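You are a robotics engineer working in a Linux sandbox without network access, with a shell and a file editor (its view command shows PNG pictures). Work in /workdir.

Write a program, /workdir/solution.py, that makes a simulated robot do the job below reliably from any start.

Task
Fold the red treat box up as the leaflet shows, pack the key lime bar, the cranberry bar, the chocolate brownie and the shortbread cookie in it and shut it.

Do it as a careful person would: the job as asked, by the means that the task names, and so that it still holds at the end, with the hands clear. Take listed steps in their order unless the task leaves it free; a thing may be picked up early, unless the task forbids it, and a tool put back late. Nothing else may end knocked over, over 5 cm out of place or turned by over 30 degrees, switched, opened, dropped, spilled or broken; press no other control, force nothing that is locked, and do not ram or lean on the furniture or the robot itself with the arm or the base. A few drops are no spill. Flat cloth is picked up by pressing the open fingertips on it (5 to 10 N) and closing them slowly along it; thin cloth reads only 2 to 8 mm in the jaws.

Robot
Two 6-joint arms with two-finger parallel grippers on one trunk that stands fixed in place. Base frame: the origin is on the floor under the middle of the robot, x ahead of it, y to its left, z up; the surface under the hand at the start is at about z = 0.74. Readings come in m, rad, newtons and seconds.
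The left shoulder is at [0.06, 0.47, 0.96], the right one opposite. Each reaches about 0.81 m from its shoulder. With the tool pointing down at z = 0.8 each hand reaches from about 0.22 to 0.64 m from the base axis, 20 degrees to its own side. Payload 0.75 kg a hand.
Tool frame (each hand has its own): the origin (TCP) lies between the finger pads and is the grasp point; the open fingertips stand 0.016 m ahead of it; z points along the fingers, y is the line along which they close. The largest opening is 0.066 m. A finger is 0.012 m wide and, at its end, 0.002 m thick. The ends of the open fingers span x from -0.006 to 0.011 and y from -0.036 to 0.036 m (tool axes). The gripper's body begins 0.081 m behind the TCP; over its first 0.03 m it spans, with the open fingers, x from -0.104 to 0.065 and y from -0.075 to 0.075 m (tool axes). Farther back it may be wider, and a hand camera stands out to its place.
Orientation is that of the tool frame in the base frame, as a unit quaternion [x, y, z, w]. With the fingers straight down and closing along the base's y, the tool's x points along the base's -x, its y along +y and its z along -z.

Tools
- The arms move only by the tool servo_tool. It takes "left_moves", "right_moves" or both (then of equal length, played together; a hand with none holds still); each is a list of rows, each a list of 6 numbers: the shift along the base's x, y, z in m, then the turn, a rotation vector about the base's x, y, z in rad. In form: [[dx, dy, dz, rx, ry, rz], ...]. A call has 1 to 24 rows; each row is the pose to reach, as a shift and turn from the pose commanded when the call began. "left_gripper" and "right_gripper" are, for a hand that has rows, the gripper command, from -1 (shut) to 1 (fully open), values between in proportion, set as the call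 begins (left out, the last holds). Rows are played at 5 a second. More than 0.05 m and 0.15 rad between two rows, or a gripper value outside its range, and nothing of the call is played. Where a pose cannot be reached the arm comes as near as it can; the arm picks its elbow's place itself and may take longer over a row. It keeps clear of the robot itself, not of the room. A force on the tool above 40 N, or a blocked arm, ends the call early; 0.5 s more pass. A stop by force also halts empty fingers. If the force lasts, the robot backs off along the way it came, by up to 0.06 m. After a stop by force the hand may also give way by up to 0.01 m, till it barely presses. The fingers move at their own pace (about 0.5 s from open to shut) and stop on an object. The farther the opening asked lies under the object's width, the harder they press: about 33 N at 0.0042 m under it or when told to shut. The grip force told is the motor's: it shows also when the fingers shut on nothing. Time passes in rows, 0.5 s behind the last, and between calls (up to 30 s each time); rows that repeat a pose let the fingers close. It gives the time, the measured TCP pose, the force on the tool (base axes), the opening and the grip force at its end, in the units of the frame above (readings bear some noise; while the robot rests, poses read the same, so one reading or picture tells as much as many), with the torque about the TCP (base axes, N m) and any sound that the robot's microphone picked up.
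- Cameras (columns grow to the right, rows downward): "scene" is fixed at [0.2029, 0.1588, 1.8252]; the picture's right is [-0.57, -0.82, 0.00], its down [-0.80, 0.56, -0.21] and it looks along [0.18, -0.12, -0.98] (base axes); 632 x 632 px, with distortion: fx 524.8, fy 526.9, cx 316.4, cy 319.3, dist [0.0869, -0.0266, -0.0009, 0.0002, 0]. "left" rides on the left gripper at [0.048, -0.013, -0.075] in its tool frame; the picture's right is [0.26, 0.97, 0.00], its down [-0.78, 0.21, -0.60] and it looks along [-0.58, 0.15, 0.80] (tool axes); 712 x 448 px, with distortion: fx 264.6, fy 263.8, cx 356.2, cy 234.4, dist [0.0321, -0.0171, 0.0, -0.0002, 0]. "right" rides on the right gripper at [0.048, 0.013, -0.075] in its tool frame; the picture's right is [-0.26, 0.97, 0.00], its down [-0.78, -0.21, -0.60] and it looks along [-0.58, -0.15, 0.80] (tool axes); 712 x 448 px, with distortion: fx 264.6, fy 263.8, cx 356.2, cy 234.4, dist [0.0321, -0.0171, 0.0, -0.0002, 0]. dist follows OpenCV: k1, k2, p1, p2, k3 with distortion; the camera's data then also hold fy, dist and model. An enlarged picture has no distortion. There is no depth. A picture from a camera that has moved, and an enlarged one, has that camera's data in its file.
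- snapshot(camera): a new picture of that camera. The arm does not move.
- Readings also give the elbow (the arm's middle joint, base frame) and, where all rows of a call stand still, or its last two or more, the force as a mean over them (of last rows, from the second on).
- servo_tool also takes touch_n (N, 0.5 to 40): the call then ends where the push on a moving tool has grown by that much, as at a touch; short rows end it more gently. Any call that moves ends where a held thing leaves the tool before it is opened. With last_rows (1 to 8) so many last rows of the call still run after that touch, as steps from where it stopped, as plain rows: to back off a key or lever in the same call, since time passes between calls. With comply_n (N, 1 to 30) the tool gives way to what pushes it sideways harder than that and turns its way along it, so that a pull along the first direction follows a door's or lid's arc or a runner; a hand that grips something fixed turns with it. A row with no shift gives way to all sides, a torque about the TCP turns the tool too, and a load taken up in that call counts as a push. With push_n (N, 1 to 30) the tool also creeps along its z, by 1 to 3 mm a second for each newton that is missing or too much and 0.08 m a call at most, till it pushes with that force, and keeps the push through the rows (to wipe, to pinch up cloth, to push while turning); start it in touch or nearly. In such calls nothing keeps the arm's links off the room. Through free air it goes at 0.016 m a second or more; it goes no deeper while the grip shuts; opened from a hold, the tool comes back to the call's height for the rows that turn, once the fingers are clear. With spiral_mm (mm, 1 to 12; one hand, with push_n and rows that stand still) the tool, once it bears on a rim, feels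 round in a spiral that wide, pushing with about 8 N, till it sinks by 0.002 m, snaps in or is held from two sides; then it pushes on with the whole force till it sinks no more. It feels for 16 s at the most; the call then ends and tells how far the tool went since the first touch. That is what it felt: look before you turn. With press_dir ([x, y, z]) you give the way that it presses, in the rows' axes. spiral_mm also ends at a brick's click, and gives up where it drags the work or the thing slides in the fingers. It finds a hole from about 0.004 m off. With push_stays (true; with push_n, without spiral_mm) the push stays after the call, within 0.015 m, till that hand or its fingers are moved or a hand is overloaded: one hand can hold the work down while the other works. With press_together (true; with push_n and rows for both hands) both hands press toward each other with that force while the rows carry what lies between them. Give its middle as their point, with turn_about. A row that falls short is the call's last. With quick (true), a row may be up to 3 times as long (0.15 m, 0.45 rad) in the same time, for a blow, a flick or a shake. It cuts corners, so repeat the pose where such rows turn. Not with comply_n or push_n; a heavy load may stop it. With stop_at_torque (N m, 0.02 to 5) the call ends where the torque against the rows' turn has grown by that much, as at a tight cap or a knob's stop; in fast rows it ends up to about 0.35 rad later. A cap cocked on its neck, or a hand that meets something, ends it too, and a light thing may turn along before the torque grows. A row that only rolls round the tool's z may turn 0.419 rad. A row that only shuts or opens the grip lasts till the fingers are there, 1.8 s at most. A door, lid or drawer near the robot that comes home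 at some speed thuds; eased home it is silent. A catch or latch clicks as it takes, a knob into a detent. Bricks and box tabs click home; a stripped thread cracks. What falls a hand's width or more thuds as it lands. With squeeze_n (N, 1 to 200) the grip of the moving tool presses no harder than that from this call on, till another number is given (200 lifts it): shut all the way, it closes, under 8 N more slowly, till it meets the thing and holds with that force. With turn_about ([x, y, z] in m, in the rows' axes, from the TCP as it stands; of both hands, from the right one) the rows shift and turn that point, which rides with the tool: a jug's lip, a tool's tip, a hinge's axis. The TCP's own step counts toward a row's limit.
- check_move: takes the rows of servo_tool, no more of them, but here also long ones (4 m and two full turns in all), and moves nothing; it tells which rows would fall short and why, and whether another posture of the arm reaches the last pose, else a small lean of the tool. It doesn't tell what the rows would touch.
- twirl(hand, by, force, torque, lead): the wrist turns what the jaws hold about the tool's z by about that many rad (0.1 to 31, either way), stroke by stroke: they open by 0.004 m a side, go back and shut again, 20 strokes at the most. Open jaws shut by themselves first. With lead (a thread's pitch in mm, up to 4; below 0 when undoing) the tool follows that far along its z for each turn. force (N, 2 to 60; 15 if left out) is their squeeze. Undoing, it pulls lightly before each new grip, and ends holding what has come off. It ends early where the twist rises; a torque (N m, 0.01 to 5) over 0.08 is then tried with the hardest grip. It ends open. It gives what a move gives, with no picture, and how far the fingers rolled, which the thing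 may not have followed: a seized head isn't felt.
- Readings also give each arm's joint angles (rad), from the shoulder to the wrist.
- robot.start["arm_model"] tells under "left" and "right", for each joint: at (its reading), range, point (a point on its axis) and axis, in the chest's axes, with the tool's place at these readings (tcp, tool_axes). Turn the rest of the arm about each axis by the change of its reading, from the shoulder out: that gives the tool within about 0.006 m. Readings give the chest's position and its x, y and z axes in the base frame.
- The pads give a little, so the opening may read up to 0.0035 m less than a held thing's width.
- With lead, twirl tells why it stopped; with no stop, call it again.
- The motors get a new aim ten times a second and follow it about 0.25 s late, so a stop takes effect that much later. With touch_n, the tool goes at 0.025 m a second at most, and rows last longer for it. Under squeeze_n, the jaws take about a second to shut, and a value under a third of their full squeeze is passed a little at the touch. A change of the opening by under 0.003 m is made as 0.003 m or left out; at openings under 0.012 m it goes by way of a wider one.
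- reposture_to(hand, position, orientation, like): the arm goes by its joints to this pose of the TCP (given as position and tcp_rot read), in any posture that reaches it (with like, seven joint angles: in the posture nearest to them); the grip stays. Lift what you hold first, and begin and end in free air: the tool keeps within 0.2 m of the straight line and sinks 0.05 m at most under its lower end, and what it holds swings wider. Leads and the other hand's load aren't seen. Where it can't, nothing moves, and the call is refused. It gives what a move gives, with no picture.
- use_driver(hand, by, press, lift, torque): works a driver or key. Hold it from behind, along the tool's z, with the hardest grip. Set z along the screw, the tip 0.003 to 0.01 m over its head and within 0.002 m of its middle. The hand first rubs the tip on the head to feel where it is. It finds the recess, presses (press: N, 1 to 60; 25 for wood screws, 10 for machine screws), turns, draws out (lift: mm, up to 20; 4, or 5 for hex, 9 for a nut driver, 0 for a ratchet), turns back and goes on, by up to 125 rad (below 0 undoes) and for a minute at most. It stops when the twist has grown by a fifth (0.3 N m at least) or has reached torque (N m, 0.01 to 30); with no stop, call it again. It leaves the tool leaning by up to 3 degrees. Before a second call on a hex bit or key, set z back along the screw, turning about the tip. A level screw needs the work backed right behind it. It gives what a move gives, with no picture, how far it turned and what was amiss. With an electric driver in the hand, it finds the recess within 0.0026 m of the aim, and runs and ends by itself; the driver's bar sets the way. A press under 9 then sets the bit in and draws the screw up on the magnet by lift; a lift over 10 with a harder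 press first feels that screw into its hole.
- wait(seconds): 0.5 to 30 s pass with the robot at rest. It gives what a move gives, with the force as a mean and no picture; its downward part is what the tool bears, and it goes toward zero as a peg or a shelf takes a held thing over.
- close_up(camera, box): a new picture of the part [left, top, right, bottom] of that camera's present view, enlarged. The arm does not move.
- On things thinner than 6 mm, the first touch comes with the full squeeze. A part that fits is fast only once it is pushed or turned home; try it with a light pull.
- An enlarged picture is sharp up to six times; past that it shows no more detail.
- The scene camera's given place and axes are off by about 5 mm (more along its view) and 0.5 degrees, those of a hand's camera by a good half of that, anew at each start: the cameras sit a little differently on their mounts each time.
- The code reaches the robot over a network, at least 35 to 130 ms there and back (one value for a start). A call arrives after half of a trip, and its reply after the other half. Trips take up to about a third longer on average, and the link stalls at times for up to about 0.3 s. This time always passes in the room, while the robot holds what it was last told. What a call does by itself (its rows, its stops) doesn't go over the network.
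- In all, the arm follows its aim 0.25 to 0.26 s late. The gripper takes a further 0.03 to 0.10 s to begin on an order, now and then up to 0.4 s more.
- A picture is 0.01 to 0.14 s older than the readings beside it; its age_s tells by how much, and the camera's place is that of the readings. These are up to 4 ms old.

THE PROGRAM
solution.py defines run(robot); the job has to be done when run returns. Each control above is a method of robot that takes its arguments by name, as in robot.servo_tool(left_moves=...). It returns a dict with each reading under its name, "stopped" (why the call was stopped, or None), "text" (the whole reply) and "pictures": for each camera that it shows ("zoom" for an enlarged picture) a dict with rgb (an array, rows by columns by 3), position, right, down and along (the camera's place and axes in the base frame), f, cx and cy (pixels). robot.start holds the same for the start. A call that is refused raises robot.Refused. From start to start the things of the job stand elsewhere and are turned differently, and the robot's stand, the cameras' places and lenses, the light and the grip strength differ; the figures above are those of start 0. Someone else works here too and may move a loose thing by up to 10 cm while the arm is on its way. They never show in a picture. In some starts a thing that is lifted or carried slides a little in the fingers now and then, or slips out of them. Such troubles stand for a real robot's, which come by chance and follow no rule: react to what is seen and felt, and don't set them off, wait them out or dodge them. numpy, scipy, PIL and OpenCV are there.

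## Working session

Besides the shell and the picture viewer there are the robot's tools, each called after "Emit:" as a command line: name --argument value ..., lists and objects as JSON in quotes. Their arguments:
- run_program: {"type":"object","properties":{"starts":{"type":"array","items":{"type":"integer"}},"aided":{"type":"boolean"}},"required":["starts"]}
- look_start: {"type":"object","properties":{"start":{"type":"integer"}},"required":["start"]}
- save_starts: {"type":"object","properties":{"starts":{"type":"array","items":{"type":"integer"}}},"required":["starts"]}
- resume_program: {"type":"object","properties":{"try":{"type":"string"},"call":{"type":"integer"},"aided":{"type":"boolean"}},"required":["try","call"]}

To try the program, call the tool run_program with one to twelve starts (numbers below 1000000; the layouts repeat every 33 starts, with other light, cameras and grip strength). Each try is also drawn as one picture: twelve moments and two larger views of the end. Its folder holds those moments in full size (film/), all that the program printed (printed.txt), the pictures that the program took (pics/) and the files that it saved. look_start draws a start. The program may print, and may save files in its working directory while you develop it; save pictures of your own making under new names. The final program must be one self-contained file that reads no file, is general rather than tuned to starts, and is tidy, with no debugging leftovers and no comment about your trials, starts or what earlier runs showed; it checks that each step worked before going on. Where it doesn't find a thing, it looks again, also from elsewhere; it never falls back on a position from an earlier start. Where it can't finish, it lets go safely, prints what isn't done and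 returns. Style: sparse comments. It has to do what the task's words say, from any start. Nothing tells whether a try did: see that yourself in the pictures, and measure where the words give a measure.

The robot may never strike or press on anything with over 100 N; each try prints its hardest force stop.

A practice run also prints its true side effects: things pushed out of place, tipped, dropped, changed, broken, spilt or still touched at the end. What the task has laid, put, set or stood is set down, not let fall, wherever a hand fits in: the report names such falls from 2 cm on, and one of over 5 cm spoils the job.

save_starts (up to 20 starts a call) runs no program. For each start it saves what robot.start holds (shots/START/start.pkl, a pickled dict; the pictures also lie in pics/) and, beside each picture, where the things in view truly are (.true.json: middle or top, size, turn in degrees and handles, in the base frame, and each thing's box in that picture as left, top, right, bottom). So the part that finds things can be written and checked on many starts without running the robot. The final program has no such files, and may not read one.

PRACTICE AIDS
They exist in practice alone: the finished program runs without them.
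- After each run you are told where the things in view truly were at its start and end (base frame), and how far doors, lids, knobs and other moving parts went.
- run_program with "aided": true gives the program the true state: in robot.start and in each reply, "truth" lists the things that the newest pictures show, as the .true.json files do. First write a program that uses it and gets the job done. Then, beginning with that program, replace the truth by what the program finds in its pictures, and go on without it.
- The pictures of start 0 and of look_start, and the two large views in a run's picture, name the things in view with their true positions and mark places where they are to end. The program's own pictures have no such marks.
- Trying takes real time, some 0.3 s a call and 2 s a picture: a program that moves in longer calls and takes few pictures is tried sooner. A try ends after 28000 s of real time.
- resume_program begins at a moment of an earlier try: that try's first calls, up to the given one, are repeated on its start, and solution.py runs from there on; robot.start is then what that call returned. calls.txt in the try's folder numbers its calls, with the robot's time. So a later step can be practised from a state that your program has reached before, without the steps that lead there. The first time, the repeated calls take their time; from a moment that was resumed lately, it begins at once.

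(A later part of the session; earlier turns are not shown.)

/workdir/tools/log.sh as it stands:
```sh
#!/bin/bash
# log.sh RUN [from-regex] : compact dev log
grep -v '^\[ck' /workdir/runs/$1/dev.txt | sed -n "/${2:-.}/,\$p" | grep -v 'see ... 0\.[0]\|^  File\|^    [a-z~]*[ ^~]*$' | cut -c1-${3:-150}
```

Emit:
run_program --starts '[2,7,8,16,14,11,17,19]' --aided true

```text
start 2: the program ran to its end; ended at 1037 s after 555 calls; force stops 0; side effects: none; picture: runs/058_start2/film.png
truly, at the start (base frame, m): red treat box middle [0.414, 0.131, 0.741], turned -162.0 degrees; key lime bar middle [0.58, 0.328, 0.749], turned 107.0 degrees; red treat box inside top [0.414, 0.13, 0.743], turned -162.0 degrees; cranberry bar middle [0.451, 0.403, 0.749], turned -112.0 degrees; chocolate brownie middle [0.677, 0.378, 0.749], turned 140.0 degrees; shortbread cookie middle [0.557, -0.223, 0.749], turned 67.0 degrees; flashlight battery middle [0.495, 0.661, 0.889], turned -90.0 degrees; red treat box right back ear middle [0.341, -0.003, 0.741], turned to 0.0 degrees (shut 90.0, open 0.0); red treat box right side middle [0.309, 0.097, 0.741], turned to 0.0 degrees (shut 90.0, open 0.0); red treat box right lid wing middle [0.383, -0.099, 0.741], turned to 0.0 degrees (shut 90.0, open 0.0); red treat box inner wall middle [0.364, 0.283, 0.741], turned to 0.0 degrees (shut 90.0, open 0.0); red treat box back wall middle [0.447, 0.031, 0.741], turned to -0.0 degrees (shut 90.0, open 0.0); red treat box wall top middle [0.372, 0.258, 0.741], turned to -0.0 degrees (shut 90.0, open 0.0); red treat box right front ear middle [0.275, 0.199, 0.741], turned to -0.0 degrees (shut 90.0, open 0.0); red treat box left front ear middle [0.486, 0.268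, 0.741], turned to -0.0 degrees (shut 90.0, open 0.0); flashlight battery middle [0.499, 0.744, 0.889], turned -90.0 degrees
truly, at the end (base frame, m): red treat box middle [0.414, 0.093, 0.741], turned -180.0 degrees; key lime bar middle [0.447, 0.118, 0.752], turned 89.0 degrees; red treat box inside top [0.414, 0.091, 0.743], turned -180.0 degrees; cranberry bar middle [0.372, 0.12, 0.752], turned -94.0 degrees; chocolate brownie middle [0.444, 0.056, 0.752], turned 90.0 degrees; shortbread cookie middle [0.378, 0.053, 0.752], turned 67.0 degrees; red treat box wall top middle [0.413, 0.171, 0.789], turned to 91.9 degrees (shut 90.0, open 0.0); red treat box front wall middle [0.413, 0.175, 0.766], turned to 89.4 degrees (shut 90.0, open 0.0); red treat box lid flap middle [0.413, 0.163, 0.773], turned to 87.8 degrees (shut 90.0, open 0.0); red treat box inner wall middle [0.413, 0.167, 0.766], turned to 87.3 degrees (shut 90.0, open 0.0); red treat box right front ear middle [0.356, 0.171, 0.766], turned to 89.6 degrees (shut 90.0, open 0.0); red treat box left front ear middle [0.47, 0.171, 0.765], turned to 89.6 degrees (shut 90.0, open 0.0); red treat box lid middle [0.414, 0.085, 0.791], turned to 91.6 degrees (shut 90.0, open 0.0); red treat box right lid wing middle [0.331, 0.088, 0.772], turned to 87.7 degrees (shut 90.0, open 0.0); red treat box right side middle [0.327, 0.092, 0.766], turned to 89.4 degrees (shut 90.0, open 0.0); red treat box left lid wing middle [0.492, 0.089, 0.773], turned to 101.3 degrees (shut 90.0, open 0.0)
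truly, parts that move: red treat box right back ear turns from 90 (shut) to 0 (open) degrees: 0 at the start, -41.7 to 152 on the way, 89.4 at the end; red treat box right side turns from 90 (shut) to 0 (open) degrees: 0 at the start, 0 to 150 on the way, 89.4 at the end; red treat box right lid wing turns from 90 (shut) to 0 (open) degrees: 0 at the start, 0 to 159.2 on the way, 87.7 at the end; red treat box inner wall turns from 90 (shut) to 0 (open) degrees: 0 at the start, 0 to 108.7 on the way, 87.3 at the end; red treat box back wall turns from 90 (shut) to 0 (open) degrees: -0 at the start, -0.2 to 90.5 on the way, 87.3 at the end; red treat box wall top turns from 90 (shut) to 0 (open) degrees: -0 at the start, -4 to 98.2 on the way, 91.9 at the end; red treat box right front ear turns from 90 (shut) to 0 (open) degrees: -0 at the start, -41.8 to 147.6 on the way, 89.6 at the end; red treat box left front ear turns from 90 (shut) to 0 (open) degrees: -0 at the start, -72.5 to 146.5 on the way, 89.6 at the end
DONE shut c555 t1036

start 7: the program ran to its end; ended at 1042 s after 600 calls; force stops 0; side effects: none; picture: runs/058_start7/film.png
truly, at the start (base frame, m): red treat box middle [0.437, 0.155, 0.741], turned 151.0 degrees; key lime bar middle [0.52, 0.416, 0.749], turned 129.0 degrees; red treat box inside top [0.437, 0.154, 0.743], turned 151.0 degrees; cranberry bar middle [0.354, 0.374, 0.749], turned 61.0 degrees; chocolate brownie middle [0.538, 0.507, 0.749], turned 63.0 degrees; shortbread cookie middle [0.436, -0.264, 0.749], turned 26.0 degrees; red treat box right lid wing middle [0.248, 0.021, 0.741], turned to 0.0 degrees (shut 90.0, open 0.0); red treat box lid middle [0.337, -0.025, 0.741], turned to -0.0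 degrees (shut 90.0, open 0.0); red treat box right back ear middle [0.29, 0.117, 0.741], turned to 0.0 degrees (shut 90.0, open 0.0); red treat box back wall middle [0.386, 0.063, 0.741], turned to -0.0 degrees (shut 90.0, open 0.0); red treat box lid flap middle [0.29, -0.109, 0.741], turned to 0.0 degrees (shut 90.0, open 0.0); red treat box left lid wing middle [0.423, -0.077, 0.741], turned to 0.0 degrees (shut 90.0, open 0.0); red treat box right front ear middle [0.394, 0.303, 0.741], turned to -0.0 degrees (shut 90.0, open 0.0); red treat box right side middle [0.341, 0.209, 0.741], turned to 0.0 degrees (shut 90.0, open 0.0); red treat box left back ear middle [0.482, 0.009, 0.741], turned to 0.0 degrees (shut 90.0, open 0.0); red treat box front wall middle [0.489, 0.247, 0.741], turned to -0.0 degrees (shut 90.0, open 0.0)
truly, at the end (base frame, m): red treat box middle [0.425, 0.091, 0.741], turned -178.0 degrees; key lime bar middle [0.458, 0.121, 0.752], turned 90.0 degrees; red treat box inside top [0.425, 0.09, 0.743], turned -178.0 degrees; cranberry bar middle [0.383, 0.126, 0.752], turned 92.0 degrees; shortbread cookie middle [0.389, 0.044, 0.752], turned 148.0 degrees; red treat box wall top middle [0.422, 0.17, 0.79], turned to 80.7 degrees (shut 90.0, open 0.0); red treat box front wall middle [0.422, 0.173, 0.766], turned to 89.5 degrees (shut 90.0, open 0.0); red treat box inner wall middle [0.422, 0.166, 0.767], turned to 98.4 degrees (shut 90.0, open 0.0); red treat box lid flap middle [0.423, 0.162, 0.77], turned to 87.0 degrees (shut 90.0, open 0.0); red treat box right front ear middle [0.365, 0.168, 0.766], turned to 89.6 degrees (shut 90.0, open 0.0); red treat box left front ear middle [0.479, 0.172, 0.765], turned to 89.6 degrees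 (shut 90.0, open 0.0); red treat box lid middle [0.425, 0.084, 0.789], turned to 92.6 degrees (shut 90.0, open 0.0); red treat box right lid wing middle [0.342, 0.085, 0.771], turned to 87.7 degrees (shut 90.0, open 0.0); red treat box right side middle [0.338, 0.089, 0.766], turned to 89.2 degrees (shut 90.0, open 0.0); red treat box left lid wing middle [0.503, 0.09, 0.771], turned to 101.1 degrees (shut 90.0, open 0.0); red treat box left side middle [0.511, 0.094, 0.766], turned to 91.2 degrees (shut 90.0, open 0.0)
truly, parts that move: red treat box right lid wing turns from 90 (shut) to 0 (open) degrees: 0 at the start, 0 to 158.5 on the way, 87.7 at the end; red treat box lid turns from 90 (shut) to 0 (open) degrees: -0 at the start, -1.1 to 92.6 on the way, 92.6 at the end; red treat box right back ear turns from 90 (shut) to 0 (open) degrees: 0 at the start, -50.4 to 151.3 on the way, 89.6 at the end; red treat box back wall turns from 90 (shut) to 0 (open) degrees: -0 at the start, -1.4 to 90.5 on the way, 87.4 at the end; red treat box lid flap turns from 90 (shut) to 0 (open) degrees: 0 at the start, 0 to 124.7 on the way, 87 at the end; red treat box left lid wing turns from 90 (shut) to 0 (open) degrees: 0 at the start, 0 to 172 on the way, 101.1 at the end; red treat box right front ear turns from 90 (shut) to 0 (open) degrees: -0 at the start, -50.4 to 145.4 on the way, 89.6 at the end; red treat box right side turns from 90 (shut) to 0 (open) degrees: 0 at the start, 0 to 152.2 on the way, 89.2 at the end
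pack the chocolate brownie: the chocolate brownie is not in the fingers
pack the chocolate brownie: the chocolate brownie has been moved
DONE shut c600 t1042

start 8: the program ran to its end; ended at 1000 s after 556 calls; force stops 0; side effects: none; picture: runs/058_start8/film.png
truly, at the start (base frame, m): red treat box middle [0.472, 0.058, 0.741], turned 161.0 degrees; key lime bar middle [0.386, 0.405, 0.749], turned 138.0 degrees; red treat box inside top [0.472, 0.056, 0.743], turned 161.0 degrees; cranberry bar middle [0.451, 0.309, 0.749], turned 117.0 degrees; chocolate brownie middle [0.335, 0.28, 0.749], turned -26.0 degrees; shortbread cookie middle [0.382, -0.364, 0.749], turned 59.0 degrees; red treat box right back ear middle [0.333, -0.005, 0.741], turned to 0.0 degrees (shut 90.0, open 0.0); red treat box right lid wing middle [0.308, -0.107, 0.741], turned to 0.0 degrees (shut 90.0, open 0.0); red treat box back wall middle [0.437, -0.042, 0.741], turned to -0.0 degrees (shut 90.0, open 0.0); red treat box lid middle [0.404, -0.137, 0.741], turned to 0.0 degrees (shut 90.0, open 0.0); red treat box right side middle [0.368, 0.094, 0.741], turned to 0.0 degrees (shut 90.0, open 0.0); red treat box lid flap middle [0.372, -0.228, 0.741], turned to 0.0 degrees (shut 90.0, open 0.0); red treat box left lid wing middle [0.498, -0.173, 0.741], turned to 0.0 degrees (shut 90.0, open 0.0); red treat box left back ear middle [0.542, -0.078, 0.741], turned to 0.0 degrees (shut 90.0, open 0.0); red treat box right front ear middle [0.403, 0.196, 0.741], turned to -0.0 degrees (shut 90.0, open 0.0); red treat box inner wall middle [0.525, 0.209, 0.741], turned to 0.0 degrees (shut 90.0, open 0.0)
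truly, at the end (base frame, m): red treat box middle [0.449, 0.089, 0.741], turned -177.0 degrees; key lime bar middle [0.386, 0.405, 0.749], turned 138.0 degrees; red treat box inside top [0.449, 0.087, 0.743], turned -177.0 degrees; cranberry bar middle [0.48, 0.37, 0.749], turned 167.0 degrees; chocolate brownie middle [0.559, 0.321, 0.749], turned -17.0 degrees; shortbread cookie middle [0.382, -0.364, 0.749], turned 59.0 degrees; red treat box lid flap middle [0.463, -0.183, 0.827], turned to 70.3 degrees (shut 90.0, open 0.0); red treat box wall top middle [0.445, 0.167, 0.79], turned to 80.9 degrees (shut 90.0, open 0.0); red treat box front wall middle [0.445, 0.171, 0.766], turned to 89.5 degrees (shut 90.0, open 0.0); red treat box right front ear middle [0.388, 0.164, 0.766], turned to 89.6 degrees (shut 90.0, open 0.0); red treat box inner wall middle [0.446, 0.164, 0.767], turned to 98.2 degrees (shut 90.0, open 0.0); red treat box left front ear middle [0.503, 0.17, 0.766], turned to 89.6 degrees (shut 90.0, open 0.0); flashlight battery middle [0.546, 0.58, 0.889], turned -90.0 degrees; red treat box right lid wing middle [0.375, -0.111, 0.802], turned to 82.8 degrees (shut 90.0, open 0.0); red treat box lid middle [0.459, -0.11, 0.783], turned to -2.5 degrees (shut 90.0, open 0.0); red treat box right side middle [0.362, 0.085, 0.766], turned to 88.9 degrees (shut 90.0, open 0.0)
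truly, parts that move: red treat box right back ear turns from 90 (shut) to 0 (open) degrees: 0 at the start, -27.6 to 153.5 on the way, 89.2 at the end; red treat box right lid wing turns from 90 (shut) to 0 (open) degrees: 0 at the start, 0 to 162.1 on the way, 82.8 at the end; red treat box back wall turns from 90 (shut) to 0 (open) degrees: -0 at the start, -0.3 to 46.3 on the way, 21.1 at the end; red treat box lid turns from 90 (shut) to 0 (open) degrees: 0 at the start, -20.2 to 10.9 on the way, -2.5 at the end; red treat box right side turns from 90 (shut) to 0 (open) degrees: 0 at the start, 0 to 146.1 on the way, 88.9 at the end; red treat box lid flap turns from 90 (shut) to 0 (open) degrees: 0 at the start, 0 to 120.8 on the way, 70.3 at the end; red treat box left lid wing turns from 90 (shut) to 0 (open) degrees: 0 at the start, 0 to 171.3 on the way, 101.1 at the end; red treat box left back ear turns from 90 (shut) to 0 (open) degrees: 0 at the start, -38.4 to 148.3 on the way, 86.7 at the end
                                  ^^^^^^^^^^^^^^^^^^^^^^^^^^^^^^^^^^^^
RuntimeError: box mislocated

start 16: the program ran to its end; ended at 1103 s after 642 calls; force stops 0; side effects: none; picture: runs/058_start16/film.png
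truly, at the start (base frame, m): red treat box middle [0.424, 0.048, 0.741], turned 170.0 degrees; key lime bar middle [0.355, 0.351, 0.749], turned 153.0 degrees; red treat box inside top [0.423, 0.046, 0.743], turned 170.0 degrees; cranberry bar middle [0.52, 0.352, 0.749], turned -73.0 degrees; chocolate brownie middle [0.462, 0.434, 0.749], turned 91.0 degrees; shortbread cookie middle [0.597, -0.221, 0.749], turned 15.0 degrees; red treat box right back ear middle [0.297, -0.037, 0.741], turned to 0.0 degrees (shut 90.0, open 0.0); red treat box right side middle [0.315, 0.067, 0.741], turned to 0.0 degrees (shut 90.0, open 0.0); red treat box back wall middle [0.405, -0.057, 0.741], turned to -0.0 degrees (shut 90.0, open 0.0); red treat box right lid wing middle [0.288, -0.141, 0.741], turned to 0.0 degrees (shut 90.0, open 0.0); red treat box right front ear middle [0.333, 0.173, 0.741], turned to -0.0 degrees (shut 90.0, open 0.0); red treat box lid middle [0.388, -0.156, 0.741], turned to 0.0 degrees (shut 90.0, open 0.0); red treat box inner wall middle [0.451, 0.205, 0.741], turned to 0.0 degrees (shut 90.0, open 0.0); red treat box front wall middle [0.442, 0.152, 0.741], turned to -0.0 degrees (shut 90.0, open 0.0); red treat box wall top middle [0.447, 0.179, 0.741], turned to -0.0 degrees (shut 90.0, open 0.0); red treat box left back ear middle [0.514, -0.075, 0.741], turned to 0.0 degrees (shut 90.0, open 0.0)
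truly, at the end (base frame, m): red treat box middle [0.413, 0.105, 0.741], turned 138.0 degrees; key lime bar middle [0.45, 0.095, 0.752], turned 46.0 degrees; red treat box inside top [0.412, 0.104, 0.743], turned 138.0 degrees; cranberry bar middle [0.397, 0.149, 0.752], turned -134.0 degrees; chocolate brownie middle [0.403, 0.055, 0.752], turned -31.0 degrees; shortbread cookie middle [0.357, 0.102, 0.752], turned -86.0 degrees; red treat box wall top middle [0.466, 0.163, 0.79], turned to 88.8 degrees (shut 90.0, open 0.0); red treat box right side middle [0.35, 0.163, 0.766], turned to 90.6 degrees (shut 90.0, open 0.0); red treat box front wall middle [0.468, 0.166, 0.766], turned to 89.4 degrees (shut 90.0, open 0.0); red treat box inner wall middle [0.464, 0.16, 0.766], turned to 90.3 degrees (shut 90.0, open 0.0); red treat box right lid wing middle [0.284, 0.083, 0.856], turned to 92.0 degrees (shut 90.0, open 0.0); red treat box lid flap middle [0.339, 0.023, 0.939], turned to 57.3 degrees (shut 90.0, open 0.0); red treat box right back ear middle [0.317, 0.087, 0.765], turned to 89.3 degrees (shut 90.0, open 0.0); red treat box lid middle [0.332, 0.015, 0.851], turned to 42.4 degrees (shut 90.0, open 0.0); red treat box left side middle [0.477, 0.047, 0.766], turned to 90.7 degrees (shut 90.0, open 0.0); red treat box left lid wing middle [0.402, -0.024, 0.856], turned to 101.6 degrees (shut 90.0, open 0.0)
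truly, parts that move: red treat box right back ear turns from 90 (shut) to 0 (open) degrees: 0 at the start, -43.9 to 152.7 on the way, 89.3 at the end; red treat box right side turns from 90 (shut) to 0 (open) degrees: 0 at the start, 0 to 150.5 on the way, 90.6 at the end; red treat box back wall turns from 90 (shut) to 0 (open) degrees: -0 at the start, -1.3 to 90.5 on the way, 43.9 at the end; red treat box right lid wing turns from 90 (shut) to 0 (open) degrees: 0 at the start, 0 to 162.2 on the way, 92 at the end; red treat box right front ear turns from 90 (shut) to 0 (open) degrees: -0 at the start, -43.9 to 152.5 on the way, 89.6 at the end; red treat box lid turns from 90 (shut) to 0 (open) degrees: 0 at the start, -1.2 to 83 on the way, 42.4 at the end; red treat box inner wall turns from 90 (shut) to 0 (open) degrees: 0 at the start, -0.1 to 119.7 on the way, 90.3 at the end; red treat box front wall turns from 90 (shut) to 0 (open) degrees: -0 at the start, -0.3 to 90.6 on the way, 89.4 at the end
prise up the inner: stopped in row 6 (left hand): the held thing left the tool; the commanded pose is now the measured one
shut the lid: stopped in row 4 (left hand): the held thing left the tool; the commanded pose is now the measured one
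shut the lid: the flap does not go in
                                  ^^^^^^^^^^^^^^^^^^^^^^^^^^^^^^^^^^^^
RuntimeError: box mislocated

start 14: the program ran to its end; ended at 1085 s after 608 calls; force stops 0; side effects: none; picture: runs/058_start14/film.png
truly, at the start (base frame, m): red treat box middle [0.421, 0.036, 0.741], turned 144.0 degrees; key lime bar middle [0.351, 0.366, 0.749], turned -80.0 degrees; red treat box inside top [0.42, 0.035, 0.743], turned 144.0 degrees; cranberry bar middle [0.495, 0.357, 0.749], turned 48.0 degrees; chocolate brownie middle [0.58, 0.312, 0.749], turned 80.0 degrees; shortbread cookie middle [0.495, -0.264, 0.749], turned 81.0 degrees; red treat box back wall middle [0.36, -0.05, 0.741], turned to -0.0 degrees (shut 90.0, open 0.0); red treat box right back ear middle [0.27, 0.015, 0.741], turned to 0.0 degrees (shut 90.0, open 0.0); red treat box right side middle [0.331, 0.1, 0.741], turned to 0.0 degrees (shut 90.0, open 0.0); red treat box lid middle [0.301, -0.132, 0.741], turned to -0.0 degrees (shut 90.0, open 0.0); red treat box right front ear middle [0.394, 0.188, 0.741], turned to -0.0 degrees (shut 90.0, open 0.0); red treat box right lid wing middle [0.218, -0.076, 0.741], turned to 0.0 degrees (shut 90.0, open 0.0); red treat box left back ear middle [0.45, -0.114, 0.741], turned to 0.0 degrees (shut 90.0, open 0.0); red treat box left side middle [0.511, -0.028, 0.741], turned to 0.0 degrees (shut 90.0, open 0.0); flashlight battery middle [0.546, 0.53, 0.889], turned -90.0 degrees; red treat box front wall middle [0.483, 0.122, 0.741], turned to -0.0 degrees (shut 90.0, open 0.0)
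truly, at the end (base frame, m): red treat box middle [0.411, 0.109, 0.741], turned 179.0 degrees; red treat box wall top middle [0.412, 0.188, 0.789], turned to 94.8 degrees (shut 90.0, open 0.0); red treat box front wall middle [0.412, 0.191, 0.766], turned to 89.4 degrees (shut 90.0, open 0.0); red treat box lid flap middle [0.412, 0.179, 0.77], turned to 87.0 degrees (shut 90.0, open 0.0); red treat box inner wall middle [0.412, 0.184, 0.765], turned to 84.3 degrees (shut 90.0, open 0.0); flashlight battery middle [0.546, 0.53, 0.889], turned -90.0 degrees; red treat box lid middle [0.411, 0.102, 0.789], turned to 92.6 degrees (shut 90.0, open 0.0); red treat box right lid wing middle [0.328, 0.106, 0.771], turned to 87.8 degrees (shut 90.0, open 0.0); red treat box right side middle [0.324, 0.111, 0.766], turned to 89.8 degrees (shut 90.0, open 0.0); red treat box left lid wing middle [0.489, 0.104, 0.771], turned to 101.0 degrees (shut 90.0, open 0.0); red treat box left side middle [0.497, 0.108, 0.766], turned to 91.2 degrees (shut 90.0, open 0.0); red treat box right back ear middle [0.35, 0.032, 0.766], turned to 89.4 degrees (shut 90.0, open 0.0); red treat box back wall middle [0.41, 0.026, 0.766], turned to 87.4 degrees (shut 90.0, open 0.0)
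truly, parts that move: red treat box back wall turns from 90 (shut) to 0 (open) degrees: -0 at the start, -1.2 to 90.5 on the way, 87.4 at the end; red treat box right back ear turns from 90 (shut) to 0 (open) degrees: 0 at the start, -34.3 to 151.2 on the way, 89.4 at the end; red treat box right side turns from 90 (shut) to 0 (open) degrees: 0 at the start, 0 to 148.2 on the way, 89.8 at the end; red treat box lid turns from 90 (shut) to 0 (open) degrees: -0 at the start, -1.2 to 92.6 on the way, 92.6 at the end; red treat box right front ear turns from 90 (shut) to 0 (open) degrees: -0 at the start, -34.3 to 154.5 on the way, 89.6 at the end; red treat box right lid wing turns from 90 (shut) to 0 (open) degrees: 0 at the start, 0 to 159.7 on the way, 87.8 at the end; red treat box left back ear turns from 90 (shut) to 0 (open) degrees: 0 at the start, -73 to 148.8 on the way, 89.5 at the end; red treat box left side turns from 90 (shut) to 0 (open) degrees: 0 at the start, 0 to 159.2 on the way, 91.2 at the end
DONE shut c608 t1085

start 11: the program ran to its end; ended at 1033 s after 576 calls; force stops 0; side effects: treat brownie broken; picture: runs/058_start11/film.png
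truly, at the start (base frame, m): red treat box middle [0.379, 0.093, 0.741], turned -179.0 degrees; key lime bar middle [0.712, 0.385, 0.749], turned -25.0 degrees; red treat box inside top [0.379, 0.091, 0.743], turned -179.0 degrees; cranberry bar middle [0.489, 0.364, 0.749], turned 27.0 degrees; chocolate brownie middle [0.611, 0.322, 0.749], turned -14.0 degrees; shortbread cookie middle [0.481, -0.405, 0.749], turned 127.0 degrees; red treat box back wall middle [0.381, -0.013, 0.741], turned to -0.0 degrees (shut 90.0, open 0.0); red treat box right back ear middle [0.27, -0.014, 0.741], turned to 0.0 degrees (shut 90.0, open 0.0); red treat box lid middle [0.383, -0.113, 0.741], turned to 0.0 degrees (shut 90.0, open 0.0); red treat box right lid wing middle [0.282, -0.118, 0.741], turned to 0.0 degrees (shut 90.0, open 0.0); red treat box inner wall middle [0.375, 0.253, 0.741], turned to 0.0 degrees (shut 90.0, open 0.0); red treat box right side middle [0.268, 0.091, 0.741], turned to -0.0 degrees (shut 90.0, open 0.0); red treat box left front ear middle [0.487, 0.203, 0.741], turned to -0.0 degrees (shut 90.0, open 0.0); red treat box left back ear middle [0.491, -0.01, 0.741], turned to 0.0 degrees (shut 90.0, open 0.0); red treat box wall top middle [0.376, 0.226, 0.741], turned to -0.0 degrees (shut 90.0, open 0.0); red treat box front wall middle [0.377, 0.199, 0.741], turned to -0.0 degrees (shut 90.0, open 0.0)
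truly, at the end (base frame, m): red treat box middle [0.412, 0.098, 0.741], turned -176.0 degrees; key lime bar middle [0.445, 0.128, 0.752], turned -87.0 degrees; red treat box inside top [0.412, 0.096, 0.743], turned -176.0 degrees; cranberry bar middle [0.367, 0.124, 0.752], turned 95.0 degrees; chocolate brownie middle [0.441, 0.069, 0.751], turned 5.0 degrees; shortbread cookie middle [0.377, 0.059, 0.752], turned 132.0 degrees; red treat box wall top middle [0.406, 0.176, 0.789], turned to 94.1 degrees (shut 90.0, open 0.0); red treat box front wall middle [0.406, 0.179, 0.766], turned to 89.4 degrees (shut 90.0, open 0.0); red treat box lid flap middle [0.407, 0.168, 0.771], turned to 87.3 degrees (shut 90.0, open 0.0); red treat box inner wall middle [0.407, 0.172, 0.765], turned to 85.1 degrees (shut 90.0, open 0.0); red treat box right front ear middle [0.349, 0.172, 0.766], turned to 89.6 degrees (shut 90.0, open 0.0); red treat box left front ear middle [0.463, 0.18, 0.765], turned to 89.6 degrees (shut 90.0, open 0.0); red treat box lid middle [0.412, 0.091, 0.79], turned to 92.2 degrees (shut 90.0, open 0.0); flashlight battery middle [0.546, 0.58, 0.889], turned -90.0 degrees; red treat box left lid wing middle [0.492, 0.099, 0.772], turned to 97.1 degrees (shut 90.0, open 0.0); red treat box right lid wing middle [0.33, 0.088, 0.772], turned to 87.8 degrees (shut 90.0, open 0.0)
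truly, parts that move: red treat box back wall turns from 90 (shut) to 0 (open) degrees: -0 at the start, -0.8 to 90.5 on the way, 87.4 at the end; red treat box right back ear turns from 90 (shut) to 0 (open) degrees: 0 at the start, -56.4 to 152.1 on the way, 89.5 at the end; red treat box lid turns from 90 (shut) to 0 (open) degrees: 0 at the start, -1.2 to 92.2 on the way, 92.2 at the end; red treat box right lid wing turns from 90 (shut) to 0 (open) degrees: 0 at the start, 0 to 158.3 on the way, 87.8 at the end; red treat box inner wall turns from 90 (shut) to 0 (open) degrees: 0 at the start, 0 to 110.1 on the way, 85.1 at the end; red treat box right side turns from 90 (shut) to 0 (open) degrees: -0 at the start, -0 to 154 on the way, 89.7 at the end; red treat box left front ear turns from 90 (shut) to 0 (open) degrees: -0 at the start, -72.8 to 148.4 on the way, 89.6 at the end; red treat box left back ear turns from 90 (shut) to 0 (open) degrees: 0 at the start, -72.7 to 147.2 on the way, 89.5 at the end
pack the key lime bar: the key lime bar is not in the fingers
pack the key lime bar: the key lime bar is not in the fingers
pack the key lime bar: the key lime bar is not in the fingers
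pack the chocolate brownie: the chocolate brownie has been moved
pack the chocolate brownie: the chocolate brownie has been moved
DONE shut c576 t1033

start 17: the program ran to its end; ended at 1046 s after 558 calls; force stops 0; side effects: none; picture: runs/058_start17/film.png
truly, at the start (base frame, m): red treat box middle [0.447, 0.083, 0.741], turned 171.0 degrees; key lime bar middle [0.347, 0.37, 0.749], turned -166.0 degrees; red treat box inside top [0.447, 0.081, 0.743], turned 171.0 degrees; cranberry bar middle [0.489, 0.405, 0.749], turned -63.0 degrees; chocolate brownie middle [0.658, 0.317, 0.749], turned 81.0 degrees; shortbread cookie middle [0.392, -0.338, 0.749], turned -111.0 degrees; red treat box right front ear middle [0.354, 0.206, 0.741], turned to -0.0 degrees (shut 90.0, open 0.0); red treat box right back ear middle [0.322, -0.004, 0.741], turned to 0.0 degrees (shut 90.0, open 0.0); red treat box right lid wing middle [0.315, -0.108, 0.741], turned to 0.0 degrees (shut 90.0, open 0.0); red treat box inner wall middle [0.472, 0.241, 0.741], turned to 0.0 degrees (shut 90.0, open 0.0); red treat box wall top middle [0.468, 0.215, 0.741], turned to -0.0 degrees (shut 90.0, open 0.0); red treat box front wall middle [0.463, 0.188, 0.741], turned to -0.0 degrees (shut 90.0, open 0.0); red treat box lid middle [0.415, -0.121, 0.741], turned to 0.0 degrees (shut 90.0, open 0.0); red treat box back wall middle [0.431, -0.021, 0.741], turned to -0.0 degrees (shut 90.0, open 0.0); red treat box right side middle [0.338, 0.1, 0.741], turned to 0.0 degrees (shut 90.0, open 0.0); flashlight battery middle [0.546, 0.58, 0.889], turned -90.0 degrees
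truly, at the end (base frame, m): red treat box middle [0.42, 0.102, 0.741], turned 177.0 degrees; key lime bar middle [0.455, 0.135, 0.752], turned -93.0 degrees; red treat box inside top [0.42, 0.101, 0.743], turned 177.0 degrees; chocolate brownie middle [0.449, 0.063, 0.752], turned -3.0 degrees; shortbread cookie middle [0.383, 0.063, 0.752], turned -115.0 degrees; red treat box wall top middle [0.424, 0.181, 0.79], turned to 83.7 degrees (shut 90.0, open 0.0); red treat box front wall middle [0.424, 0.184, 0.766], turned to 89.4 degrees (shut 90.0, open 0.0); red treat box right front ear middle [0.366, 0.183, 0.766], turned to 89.6 degrees (shut 90.0, open 0.0); red treat box lid flap middle [0.423, 0.173, 0.77], turned to 88.8 degrees (shut 90.0, open 0.0); red treat box inner wall middle [0.423, 0.177, 0.767], turned to 95.3 degrees (shut 90.0, open 0.0); red treat box left front ear middle [0.48, 0.178, 0.765], turned to 89.6 degrees (shut 90.0, open 0.0); flashlight battery middle [0.546, 0.58, 0.889], turned -90.0 degrees; red treat box lid middle [0.42, 0.096, 0.79], turned to 91.0 degrees (shut 90.0, open 0.0); red treat box right lid wing middle [0.337, 0.103, 0.771], turned to 87.7 degrees (shut 90.0, open 0.0); red treat box right side middle [0.333, 0.106, 0.766], turned to 89.1 degrees (shut 90.0, open 0.0); red treat box left lid wing middle [0.498, 0.096, 0.772], turned to 101.0 degrees (shut 90.0, open 0.0)
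truly, parts that move: red treat box right front ear turns from 90 (shut) to 0 (open) degrees: -0 at the start, -28.2 to 154.1 on the way, 89.6 at the end; red treat box right back ear turns from 90 (shut) to 0 (open) degrees: 0 at the start, -28.1 to 152.3 on the way, 89.5 at the end; red treat box right lid wing turns from 90 (shut) to 0 (open) degrees: 0 at the start, 0 to 161.4 on the way, 87.7 at the end; red treat box inner wall turns from 90 (shut) to 0 (open) degrees: 0 at the start, -0.1 to 108 on the way, 95.3 at the end; red treat box wall top turns from 90 (shut) to 0 (open) degrees: -0 at the start, -3.2 to 98.4 on the way, 83.7 at the end; red treat box front wall turns from 90 (shut) to 0 (open) degrees: -0 at the start, -1.3 to 90.6 on the way, 89.4 at the end; red treat box lid turns from 90 (shut) to 0 (open) degrees: 0 at the start, -1.2 to 91 on the way, 91 at the end; red treat box back wall turns from 90 (shut) to 0 (open) degrees: -0 at the start, -0.6 to 90.5 on the way, 88.7 at the end
DONE shut c558 t1046

start 19: the program ran to its end; ended at 973 s after 532 calls; force stops 0; side effects: none; picture: runs/058_start19/film.png
truly, at the start (base frame, m): red treat box middle [0.457, 0.092, 0.741], turned -180.0 degrees; key lime bar middle [0.484, 0.434, 0.749], turned 30.0 degrees; red treat box inside top [0.457, 0.09, 0.743], turned -180.0 degrees; cranberry bar middle [0.418, 0.356, 0.749], turned -8.0 degrees; chocolate brownie middle [0.532, 0.346, 0.749], turned -82.0 degrees; shortbread cookie middle [0.397, -0.318, 0.749], turned -47.0 degrees; red treat box right back ear middle [0.346, -0.013, 0.741], turned to 0.0 degrees (shut 90.0, open 0.0); red treat box right lid wing middle [0.356, -0.118, 0.741], turned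 to 0.0 degrees (shut 90.0, open 0.0); red treat box right side middle [0.346, 0.092, 0.741], turned to 0.0 degrees (shut 90.0, open 0.0); red treat box back wall middle [0.457, -0.014, 0.741], turned to -0.0 degrees (shut 90.0, open 0.0); red treat box right front ear middle [0.346, 0.199, 0.741], turned to -0.0 degrees (shut 90.0, open 0.0); red treat box lid middle [0.457, -0.114, 0.741], turned to 0.0 degrees (shut 90.0, open 0.0); red treat box inner wall middle [0.456, 0.252, 0.741], turned to 0.0 degrees (shut 90.0, open 0.0); red treat box wall top middle [0.456, 0.225, 0.741], turned to -0.0 degrees (shut 90.0, open 0.0); red treat box front wall middle [0.457, 0.198, 0.741], turned to -0.0 degrees (shut 90.0, open 0.0); red treat box lid flap middle [0.457, -0.21, 0.741], turned to 0.0 degrees (shut 90.0, open 0.0)
truly, at the end (base frame, m): red treat box middle [0.423, 0.097, 0.741], turned -176.0 degrees; key lime bar middle [0.458, 0.125, 0.752], turned -86.0 degrees; red treat box inside top [0.423, 0.095, 0.743], turned -176.0 degrees; cranberry bar middle [0.381, 0.122, 0.752], turned -88.0 degrees; chocolate brownie middle [0.458, 0.064, 0.752], turned -86.0 degrees; shortbread cookie middle [0.391, 0.058, 0.752], turned -48.0 degrees; red treat box wall top middle [0.418, 0.175, 0.789], turned to 90.6 degrees (shut 90.0, open 0.0); red treat box front wall middle [0.417, 0.178, 0.766], turned to 89.4 degrees (shut 90.0, open 0.0); red treat box lid flap middle [0.418, 0.167, 0.773], turned to 87.8 degrees (shut 90.0, open 0.0); red treat box inner wall middle [0.418, 0.171, 0.766], turned to 88.5 degrees (shut 90.0, open 0.0); red treat box right front ear middle [0.36, 0.171, 0.766], turned to 89.6 degrees (shut 90.0, open 0.0); red treat box left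 front ear middle [0.474, 0.179, 0.765], turned to 89.6 degrees (shut 90.0, open 0.0); red treat box lid middle [0.423, 0.09, 0.791], turned to 91.6 degrees (shut 90.0, open 0.0); flashlight battery middle [0.546, 0.58, 0.889], turned -90.0 degrees; red treat box right lid wing middle [0.341, 0.087, 0.772], turned to 87.7 degrees (shut 90.0, open 0.0); red treat box right side middle [0.336, 0.091, 0.766], turned to 89.2 degrees (shut 90.0, open 0.0)
truly, parts that move: red treat box right back ear turns from 90 (shut) to 0 (open) degrees: 0 at the start, -42.3 to 152.5 on the way, 89.7 at the end; red treat box right lid wing turns from 90 (shut) to 0 (open) degrees: 0 at the start, 0 to 163 on the way, 87.7 at the end; red treat box right side turns from 90 (shut) to 0 (open) degrees: 0 at the start, 0 to 150.1 on the way, 89.2 at the end; red treat box back wall turns from 90 (shut) to 0 (open) degrees: -0 at the start, -1.2 to 90.5 on the way, 87.3 at the end; red treat box right front ear turns from 90 (shut) to 0 (open) degrees: -0 at the start, -42.3 to 149.2 on the way, 89.6 at the end; red treat box lid turns from 90 (shut) to 0 (open) degrees: 0 at the start, -1.2 to 91.6 on the way, 91.6 at the end; red treat box inner wall turns from 90 (shut) to 0 (open) degrees: 0 at the start, 0 to 114.4 on the way, 88.5 at the end; red treat box wall top turns from 90 (shut) to 0 (open) degrees: -0 at the start, -3.8 to 98.2 on the way, 90.6 at the end
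pack the shortbread cookie: the shortbread cookie has been moved
DONE shut c532 t973
```

```bash
cd /workdir; tools/log.sh 058_start16 "SHUT THE" 170 | head -34; echo; tools/log.sh 058_start8 "FOLD THE EARS" 150 | grep -v "raise_fro\|crease_to" | grep -v "^c.*PRISE\|    prise"
```

```text
c529 t936 SHUT THE LID
   c538 tuck_flap l w31.9 g0.1 [  1. -41. 144.] [  1. -64. 121.] e [ 1. -0. -2.] F [-1.  1.  4.] back=90.5 lid=58.2 flap=68.6 box(-0,-3,-0.2)
   c540 tuck_flap r w0.0 g23.3 [ 2. 88. 39.] [ 2. 88. 39.] e [ 2.  0. -2.] F [7. 6. 3.] back=90.5 lid=58.3 flap=68.7 box(-0,-3,-0.2)
   c542 tuck_flap l w32.0 g0.0 [ -1. -34. 124.] [ -1. -66. 119.] e [-1. -1. -1.] F [ 6. -6.  1.] back=89.5 lid=57.6 flap=73.3 box(-0,-3,-0.2)
   c544 tuck_flap l w33.0 g3.9 [  2. -44.  75.] [  2. -73.  58.] e [2. 2. 1.] F [-7.  6.  0.] back=90.5 lid=77.4 flap=108.8 box(2,-5,0.8)
   c546 t967  stopped in row 4 (left hand): the held thing left the tool; the commanded pose is now the measured one
   !! shut the lid: stopped in row 4 (left hand): the held thing left the tool; the commanded pose is now the measured one
   c553 t975 box(-6,-22,3.0) mm0.165 [94,93] ns=89 fs=90 nfe=90 ffe=90 front=89 top=89 inner=90 flap=70 nw=88 fw=102 err(-1,-1,-0.1)
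    gauge lid 45
   c562 tuck_flap l w32.0 g0.1 [  2. -41. 143.] [  2. -64. 120.] e [ 2. -0. -3.] F [0. 2. 3.] back=83.0 lid=64.7 flap=70.1 box(-2,-1,0.1)
   c564 tuck_flap r w0.0 g25.5 [-1. 90. 38.] [-1. 90. 38.] e [-1.  3. -3.] F [8. 7. 3.] back=82.3 lid=62.0 flap=70.6 box(-1,-1,0.1)
   c566 tuck_flap l w31.2 g0.0 [-10. -46. 125.] [ -9. -77. 121.] e [ -9. -12.   1.] F [  7. -13.   4.] back=83.1 lid=65.6 flap=77.5 box(-8,4,-1.9)
   c568 tuck_flap l w31.4 g0.0 [-11. -61.  72.] [-10. -88.  57.] e [-10. -14.  -1.] F [-9. -0. -3.] back=86.4 lid=82.7 flap=95.5 box(-8,9,-1.9)
   c570 tuck_flap l w31.6 g0.2 [ -8. -44. 127.] [ -7. -75. 123.] e [ -7. -10.   1.] F [  5. -10.   2.] back=82.9 lid=64.5 flap=92.9 box(-5,2,-2.9)
   c572 tuck_flap l w30.9 g0.0 [ -8. -45. 125.] [ -7. -76. 121.] e [ -8. -11.   0.] F [  7. -14.   5.] back=83.0 lid=65.3 flap=93.3 box(-5,2,-2.9)
   c574 tuck_flap l w31.4 g0.0 [-13. -62.  72.] [-12. -89.  57.] e [-12. -15.  -1.] F [-9. -1. -4.] back=86.4 lid=82.8 flap=97.0 box(-7,8,-3.9)
   c576 tuck_flap l w31.5 g0.1 [ -8. -44. 127.] [ -8. -75. 123.] e [-8. -9.  1.] F [  6. -10.   2.] back=82.9 lid=64.4 flap=94.2 box(-5,2,-3.9)
   c578 tuck_flap l w31.0 g0.1 [ -9. -45. 126.] [ -8. -76. 122.] e [ -9. -11.   1.] F [  8. -14.   4.] back=82.9 lid=65.1 flap=94.2 box(-5,2,-3.9)
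   c580 tuck_flap l w31.5 g0.0 [-11. -63.  71.] [-10. -90.  56.] e [-10. -16.  -2.] F [-5. -3. -4.] back=86.5 lid=83.0 flap=96.4 box(-6,7,-2.9)
   c582 tuck_flap l w31.5 g0.1 [ -8. -44. 126.] [ -7. -76. 122.] e [ -8. -10.  -0.] F [  7. -11.   2.] back=83.0 lid=64.7 flap=94.0 box(-4,2,-3.9)
   !! shut the lid: the flap does not go in
   c590 t1033 box(25,-101,-37.8) mm0.131 [95,93] ns=91 nfe=90 ffe=90 front=89 top=89 inner=90 lid=48 flap=70 nw=93 fw=99 err(-1,-2,-0.4)
    gauge lid 48
   c599 tuck_flap l w31.8 g0.0 [  1. -52. 144.] [  2. -75. 121.] e [  2. -11.  -2.] F [-2. -4.  5.] back=66.9 lid=59.5 flap=124.5 box(-1,-52,0.6)
   c601 tuck_flap r w0.0 g22.5 [-0. 88. 39.] [-0. 88. 39.] e [-0.  0. -2.] F [-1.  8.  4.] back=62.2 lid=61.5 flap=116.7 box(0,-52,0.6)
   c603 tuck_flap l w32.0 g0.1 [  1. -32. 124.] [  1. -64. 119.] e [ 1.  1. -1.] F [-10.  -1.  -1.] back=50.6 lid=49.2 flap=71.4 box(0,-52,0.6)
   c605 tuck_flap l w32.0 g0.2 [  1. -49.  72.] [  1. -76.  56.] e [ 1. -2. -1.] F [7. 3. 2.] back=50.8 lid=49.6 flap=nan box(0,-52,0.6)
   c609 tuck_flap l w32.0 g0.0 [  1. -48.  73.] [  1. -80.  73.] e [ 1.  2. -1.] F [-9. -1. -3.] back=50.5 lid=49.1 flap=nan box(0,-52,0.6)
   c612 tuck_flap l w32.0 g0.0 [  3. -45.  46.] [  3. -77.  47.] e [ 3.  0. -4.] F [-1. -0.  3.] back=50.5 lid=49.1 flap=nan box(0,-52,0.6)
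   c615 tuck_flap l w32.0 g0.0 [  5. -43.  44.] [  5. -75.  44.] e [ 5.  2. -7.] F [ 3. -0.  2.] back=50.5 lid=49.1 flap=nan box(0,-52,0.6)
   c618 tuck_flap r w0.0 g22.7 [  4. 114.  49.] [  4. 114.  49.] e [ 4. -1. -2.] F [ 2. -8. -6.] back=50.5 lid=49.1 flap=nan box(0,-52,0.6)
   c621 tuck_flap l w32.0 g0.0 [  4. -43. 117.] [  4. -75. 117.] e [-2.  1.  3.] F [-1.  0. -4.] back=45.5 lid=37.5 flap=nan box(-1,-52,0.6)
   c624 tuck_flap r w0.0 g22.5 [  1. 165. 120.] [  1. 165. 120.] e [ 1.  0. -1.] F [ 3. -7. -6.] back=nan lid=37.5 flap=56.8 box(-1,-52,0.6)
   c632 t1083 box(-5,-141,-36.7) mm0.249 [95,94] ns=91 fs=91 nbe=90 front=89 top=89 inner=90 lid=38 flap=57 nw=92 fw=102 err(-1,-2,-0.4)

c203 t316 FOLD THE EARS IN
   c224 t366 box(-4,-8,0.1) mm0.044 [87,88] ns=81 fs=83 nfe=84 ffe=83 err(-0,0,-0.4)
    seam ffe 84 2.10
    seam nfe 86 2.14
    seam fbe 106 0.44
    gauge fbe -18
    seam nbe 118 0.24
    gauge nbe -12
c224 t366 FOLD THE EARS IN
   c246 t418 box(-4,-7,0.0) mm0.039 [83,85] ns=78 fs=80 nfe=84 ffe=83 err(-0,-0,-0.3)
    seam fbe 86 3.36
    seam nbe 88 2.92
c246 t418 STAND THE FRONT WALL UP
   c262 t451 box(-4,5,0.7) mm0.036 [83,85] ns=78 nfe=84 ffe=83 inner=10 err(-1,-2,0.0)
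   c286 t480 box(-6,4,0.6) mm0.037 [83,85] ns=78 nfe=84 ffe=83 inner=14 err(0,-3,0.1)
    gauge front 0
   c306 t509 box(-6,3,0.6) mm0.167 [83,85] ns=78 nfe=84 ffe=83 front=43 inner=14 err(0,-4,0.1)
    gauge front 45
c306 t509 CREASE THE FRONT WALL'S TOP
   c338 t561 box(-6,1,1.0) mm0.042 [92,94] ns=87 fs=88 nfe=85 ffe=86 front=51 top=56 inner=15 err(-1,-3,-0.2)
c338 t561 LOCK THE FRONT WALL'S TABS
   c358 t597 click, click 
   c368 t609 box(-5,-3,1.2) mm0.036 [95,94] ns=89 fs=90 nfe=90 ffe=90 front=90 top=80 inner=99 err(-0,0,-0.5)
    gauge front 105
   c383 t640 box(-5,-2,-0.6) mm0.035 [93,96] ns=89 nfe=90 ffe=90 front=90 top=80 inner=99 fw=15 err(1,0,0.4)
   c398 t670 box(-0,-2,0.0) mm0.035 [95,94] ns=89 nfe=90 ffe=90 front=90 top=80 inner=99 fw=15 err(-1,0,-0.3)
   c412 t698 box(3,-4,0.8) mm0.033 [94,95] ns=89 fs=90 nfe=90 ffe=90 front=90 top=80 inner=99 err(0,0,-0.1)
   c427 t729 box(6,-5,1.3) mm0.036 [94,95] ns=89 fs=90 nfe=90 ffe=90 front=90 top=80 inner=99 err(-0,0,-0.6)
c427 t729 FOLD THE FAR WING UP
   c445 t763 box(7,-5,1.1) mm0.057 [95,95] ns=89 fs=90 nfe=90 ffe=90 front=90 top=80 inner=99 fw=101 err(-1,1,-0.4)
    gauge fw 105
c445 t763 FOLD THE NEAR WING UP
   c463 t800 box(6,-3,1.6) mm0.072 [94,95] ns=89 nfe=90 ffe=90 front=90 top=80 inner=99 nw=96 fw=101 err(0,0,0.1)
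    gauge nw 105
   c477 t832 box(3,-11,1.0) mm0.073 [92,96] ns=89 fs=90 nfe=90 ffe=90 front=90 top=80 inner=99 flap=12 nw=96 err(2,0,-0.3)
c477 t832 FOLD THE FLAP UP
   c493 t867 box(3,-11,0.9) mm0.085 [92,96] ns=89 fs=90 nfe=90 ffe=90 front=90 top=80 inner=99 flap=70 nw=96 err(1,1,-0.2)
    gauge flap 51
c493 t867 STAND THE BACK WALL UP
   c520 t927 box(-20,-6,2.4) mm0.204 [94,95] ns=89 nfe=90 ffe=90 front=90 top=80 inner=99 lid=-8 flap=70 nw=84 err(0,0,-0.7)
    gauge back 9
c520 t927 SLIDE THE BOX INTO PLACE
   c529 t940 box(-2,-11,3.0) mm0.060 [94,94] ns=89 nfe=90 ffe=90 front=90 top=81 inner=98 lid=-8 flap=70 nw=84 err(0,0,-0.2)
   c556 t999 box(-32,128,1.6) mm0.186 [95,93] ns=89 nfe=90 ffe=90 front=90 top=81 inner=98 lid=-2 flap=70 nw=83 err(-0,-134,1.2)
Traceback (most recent call last):
RuntimeError: box mislocated
```

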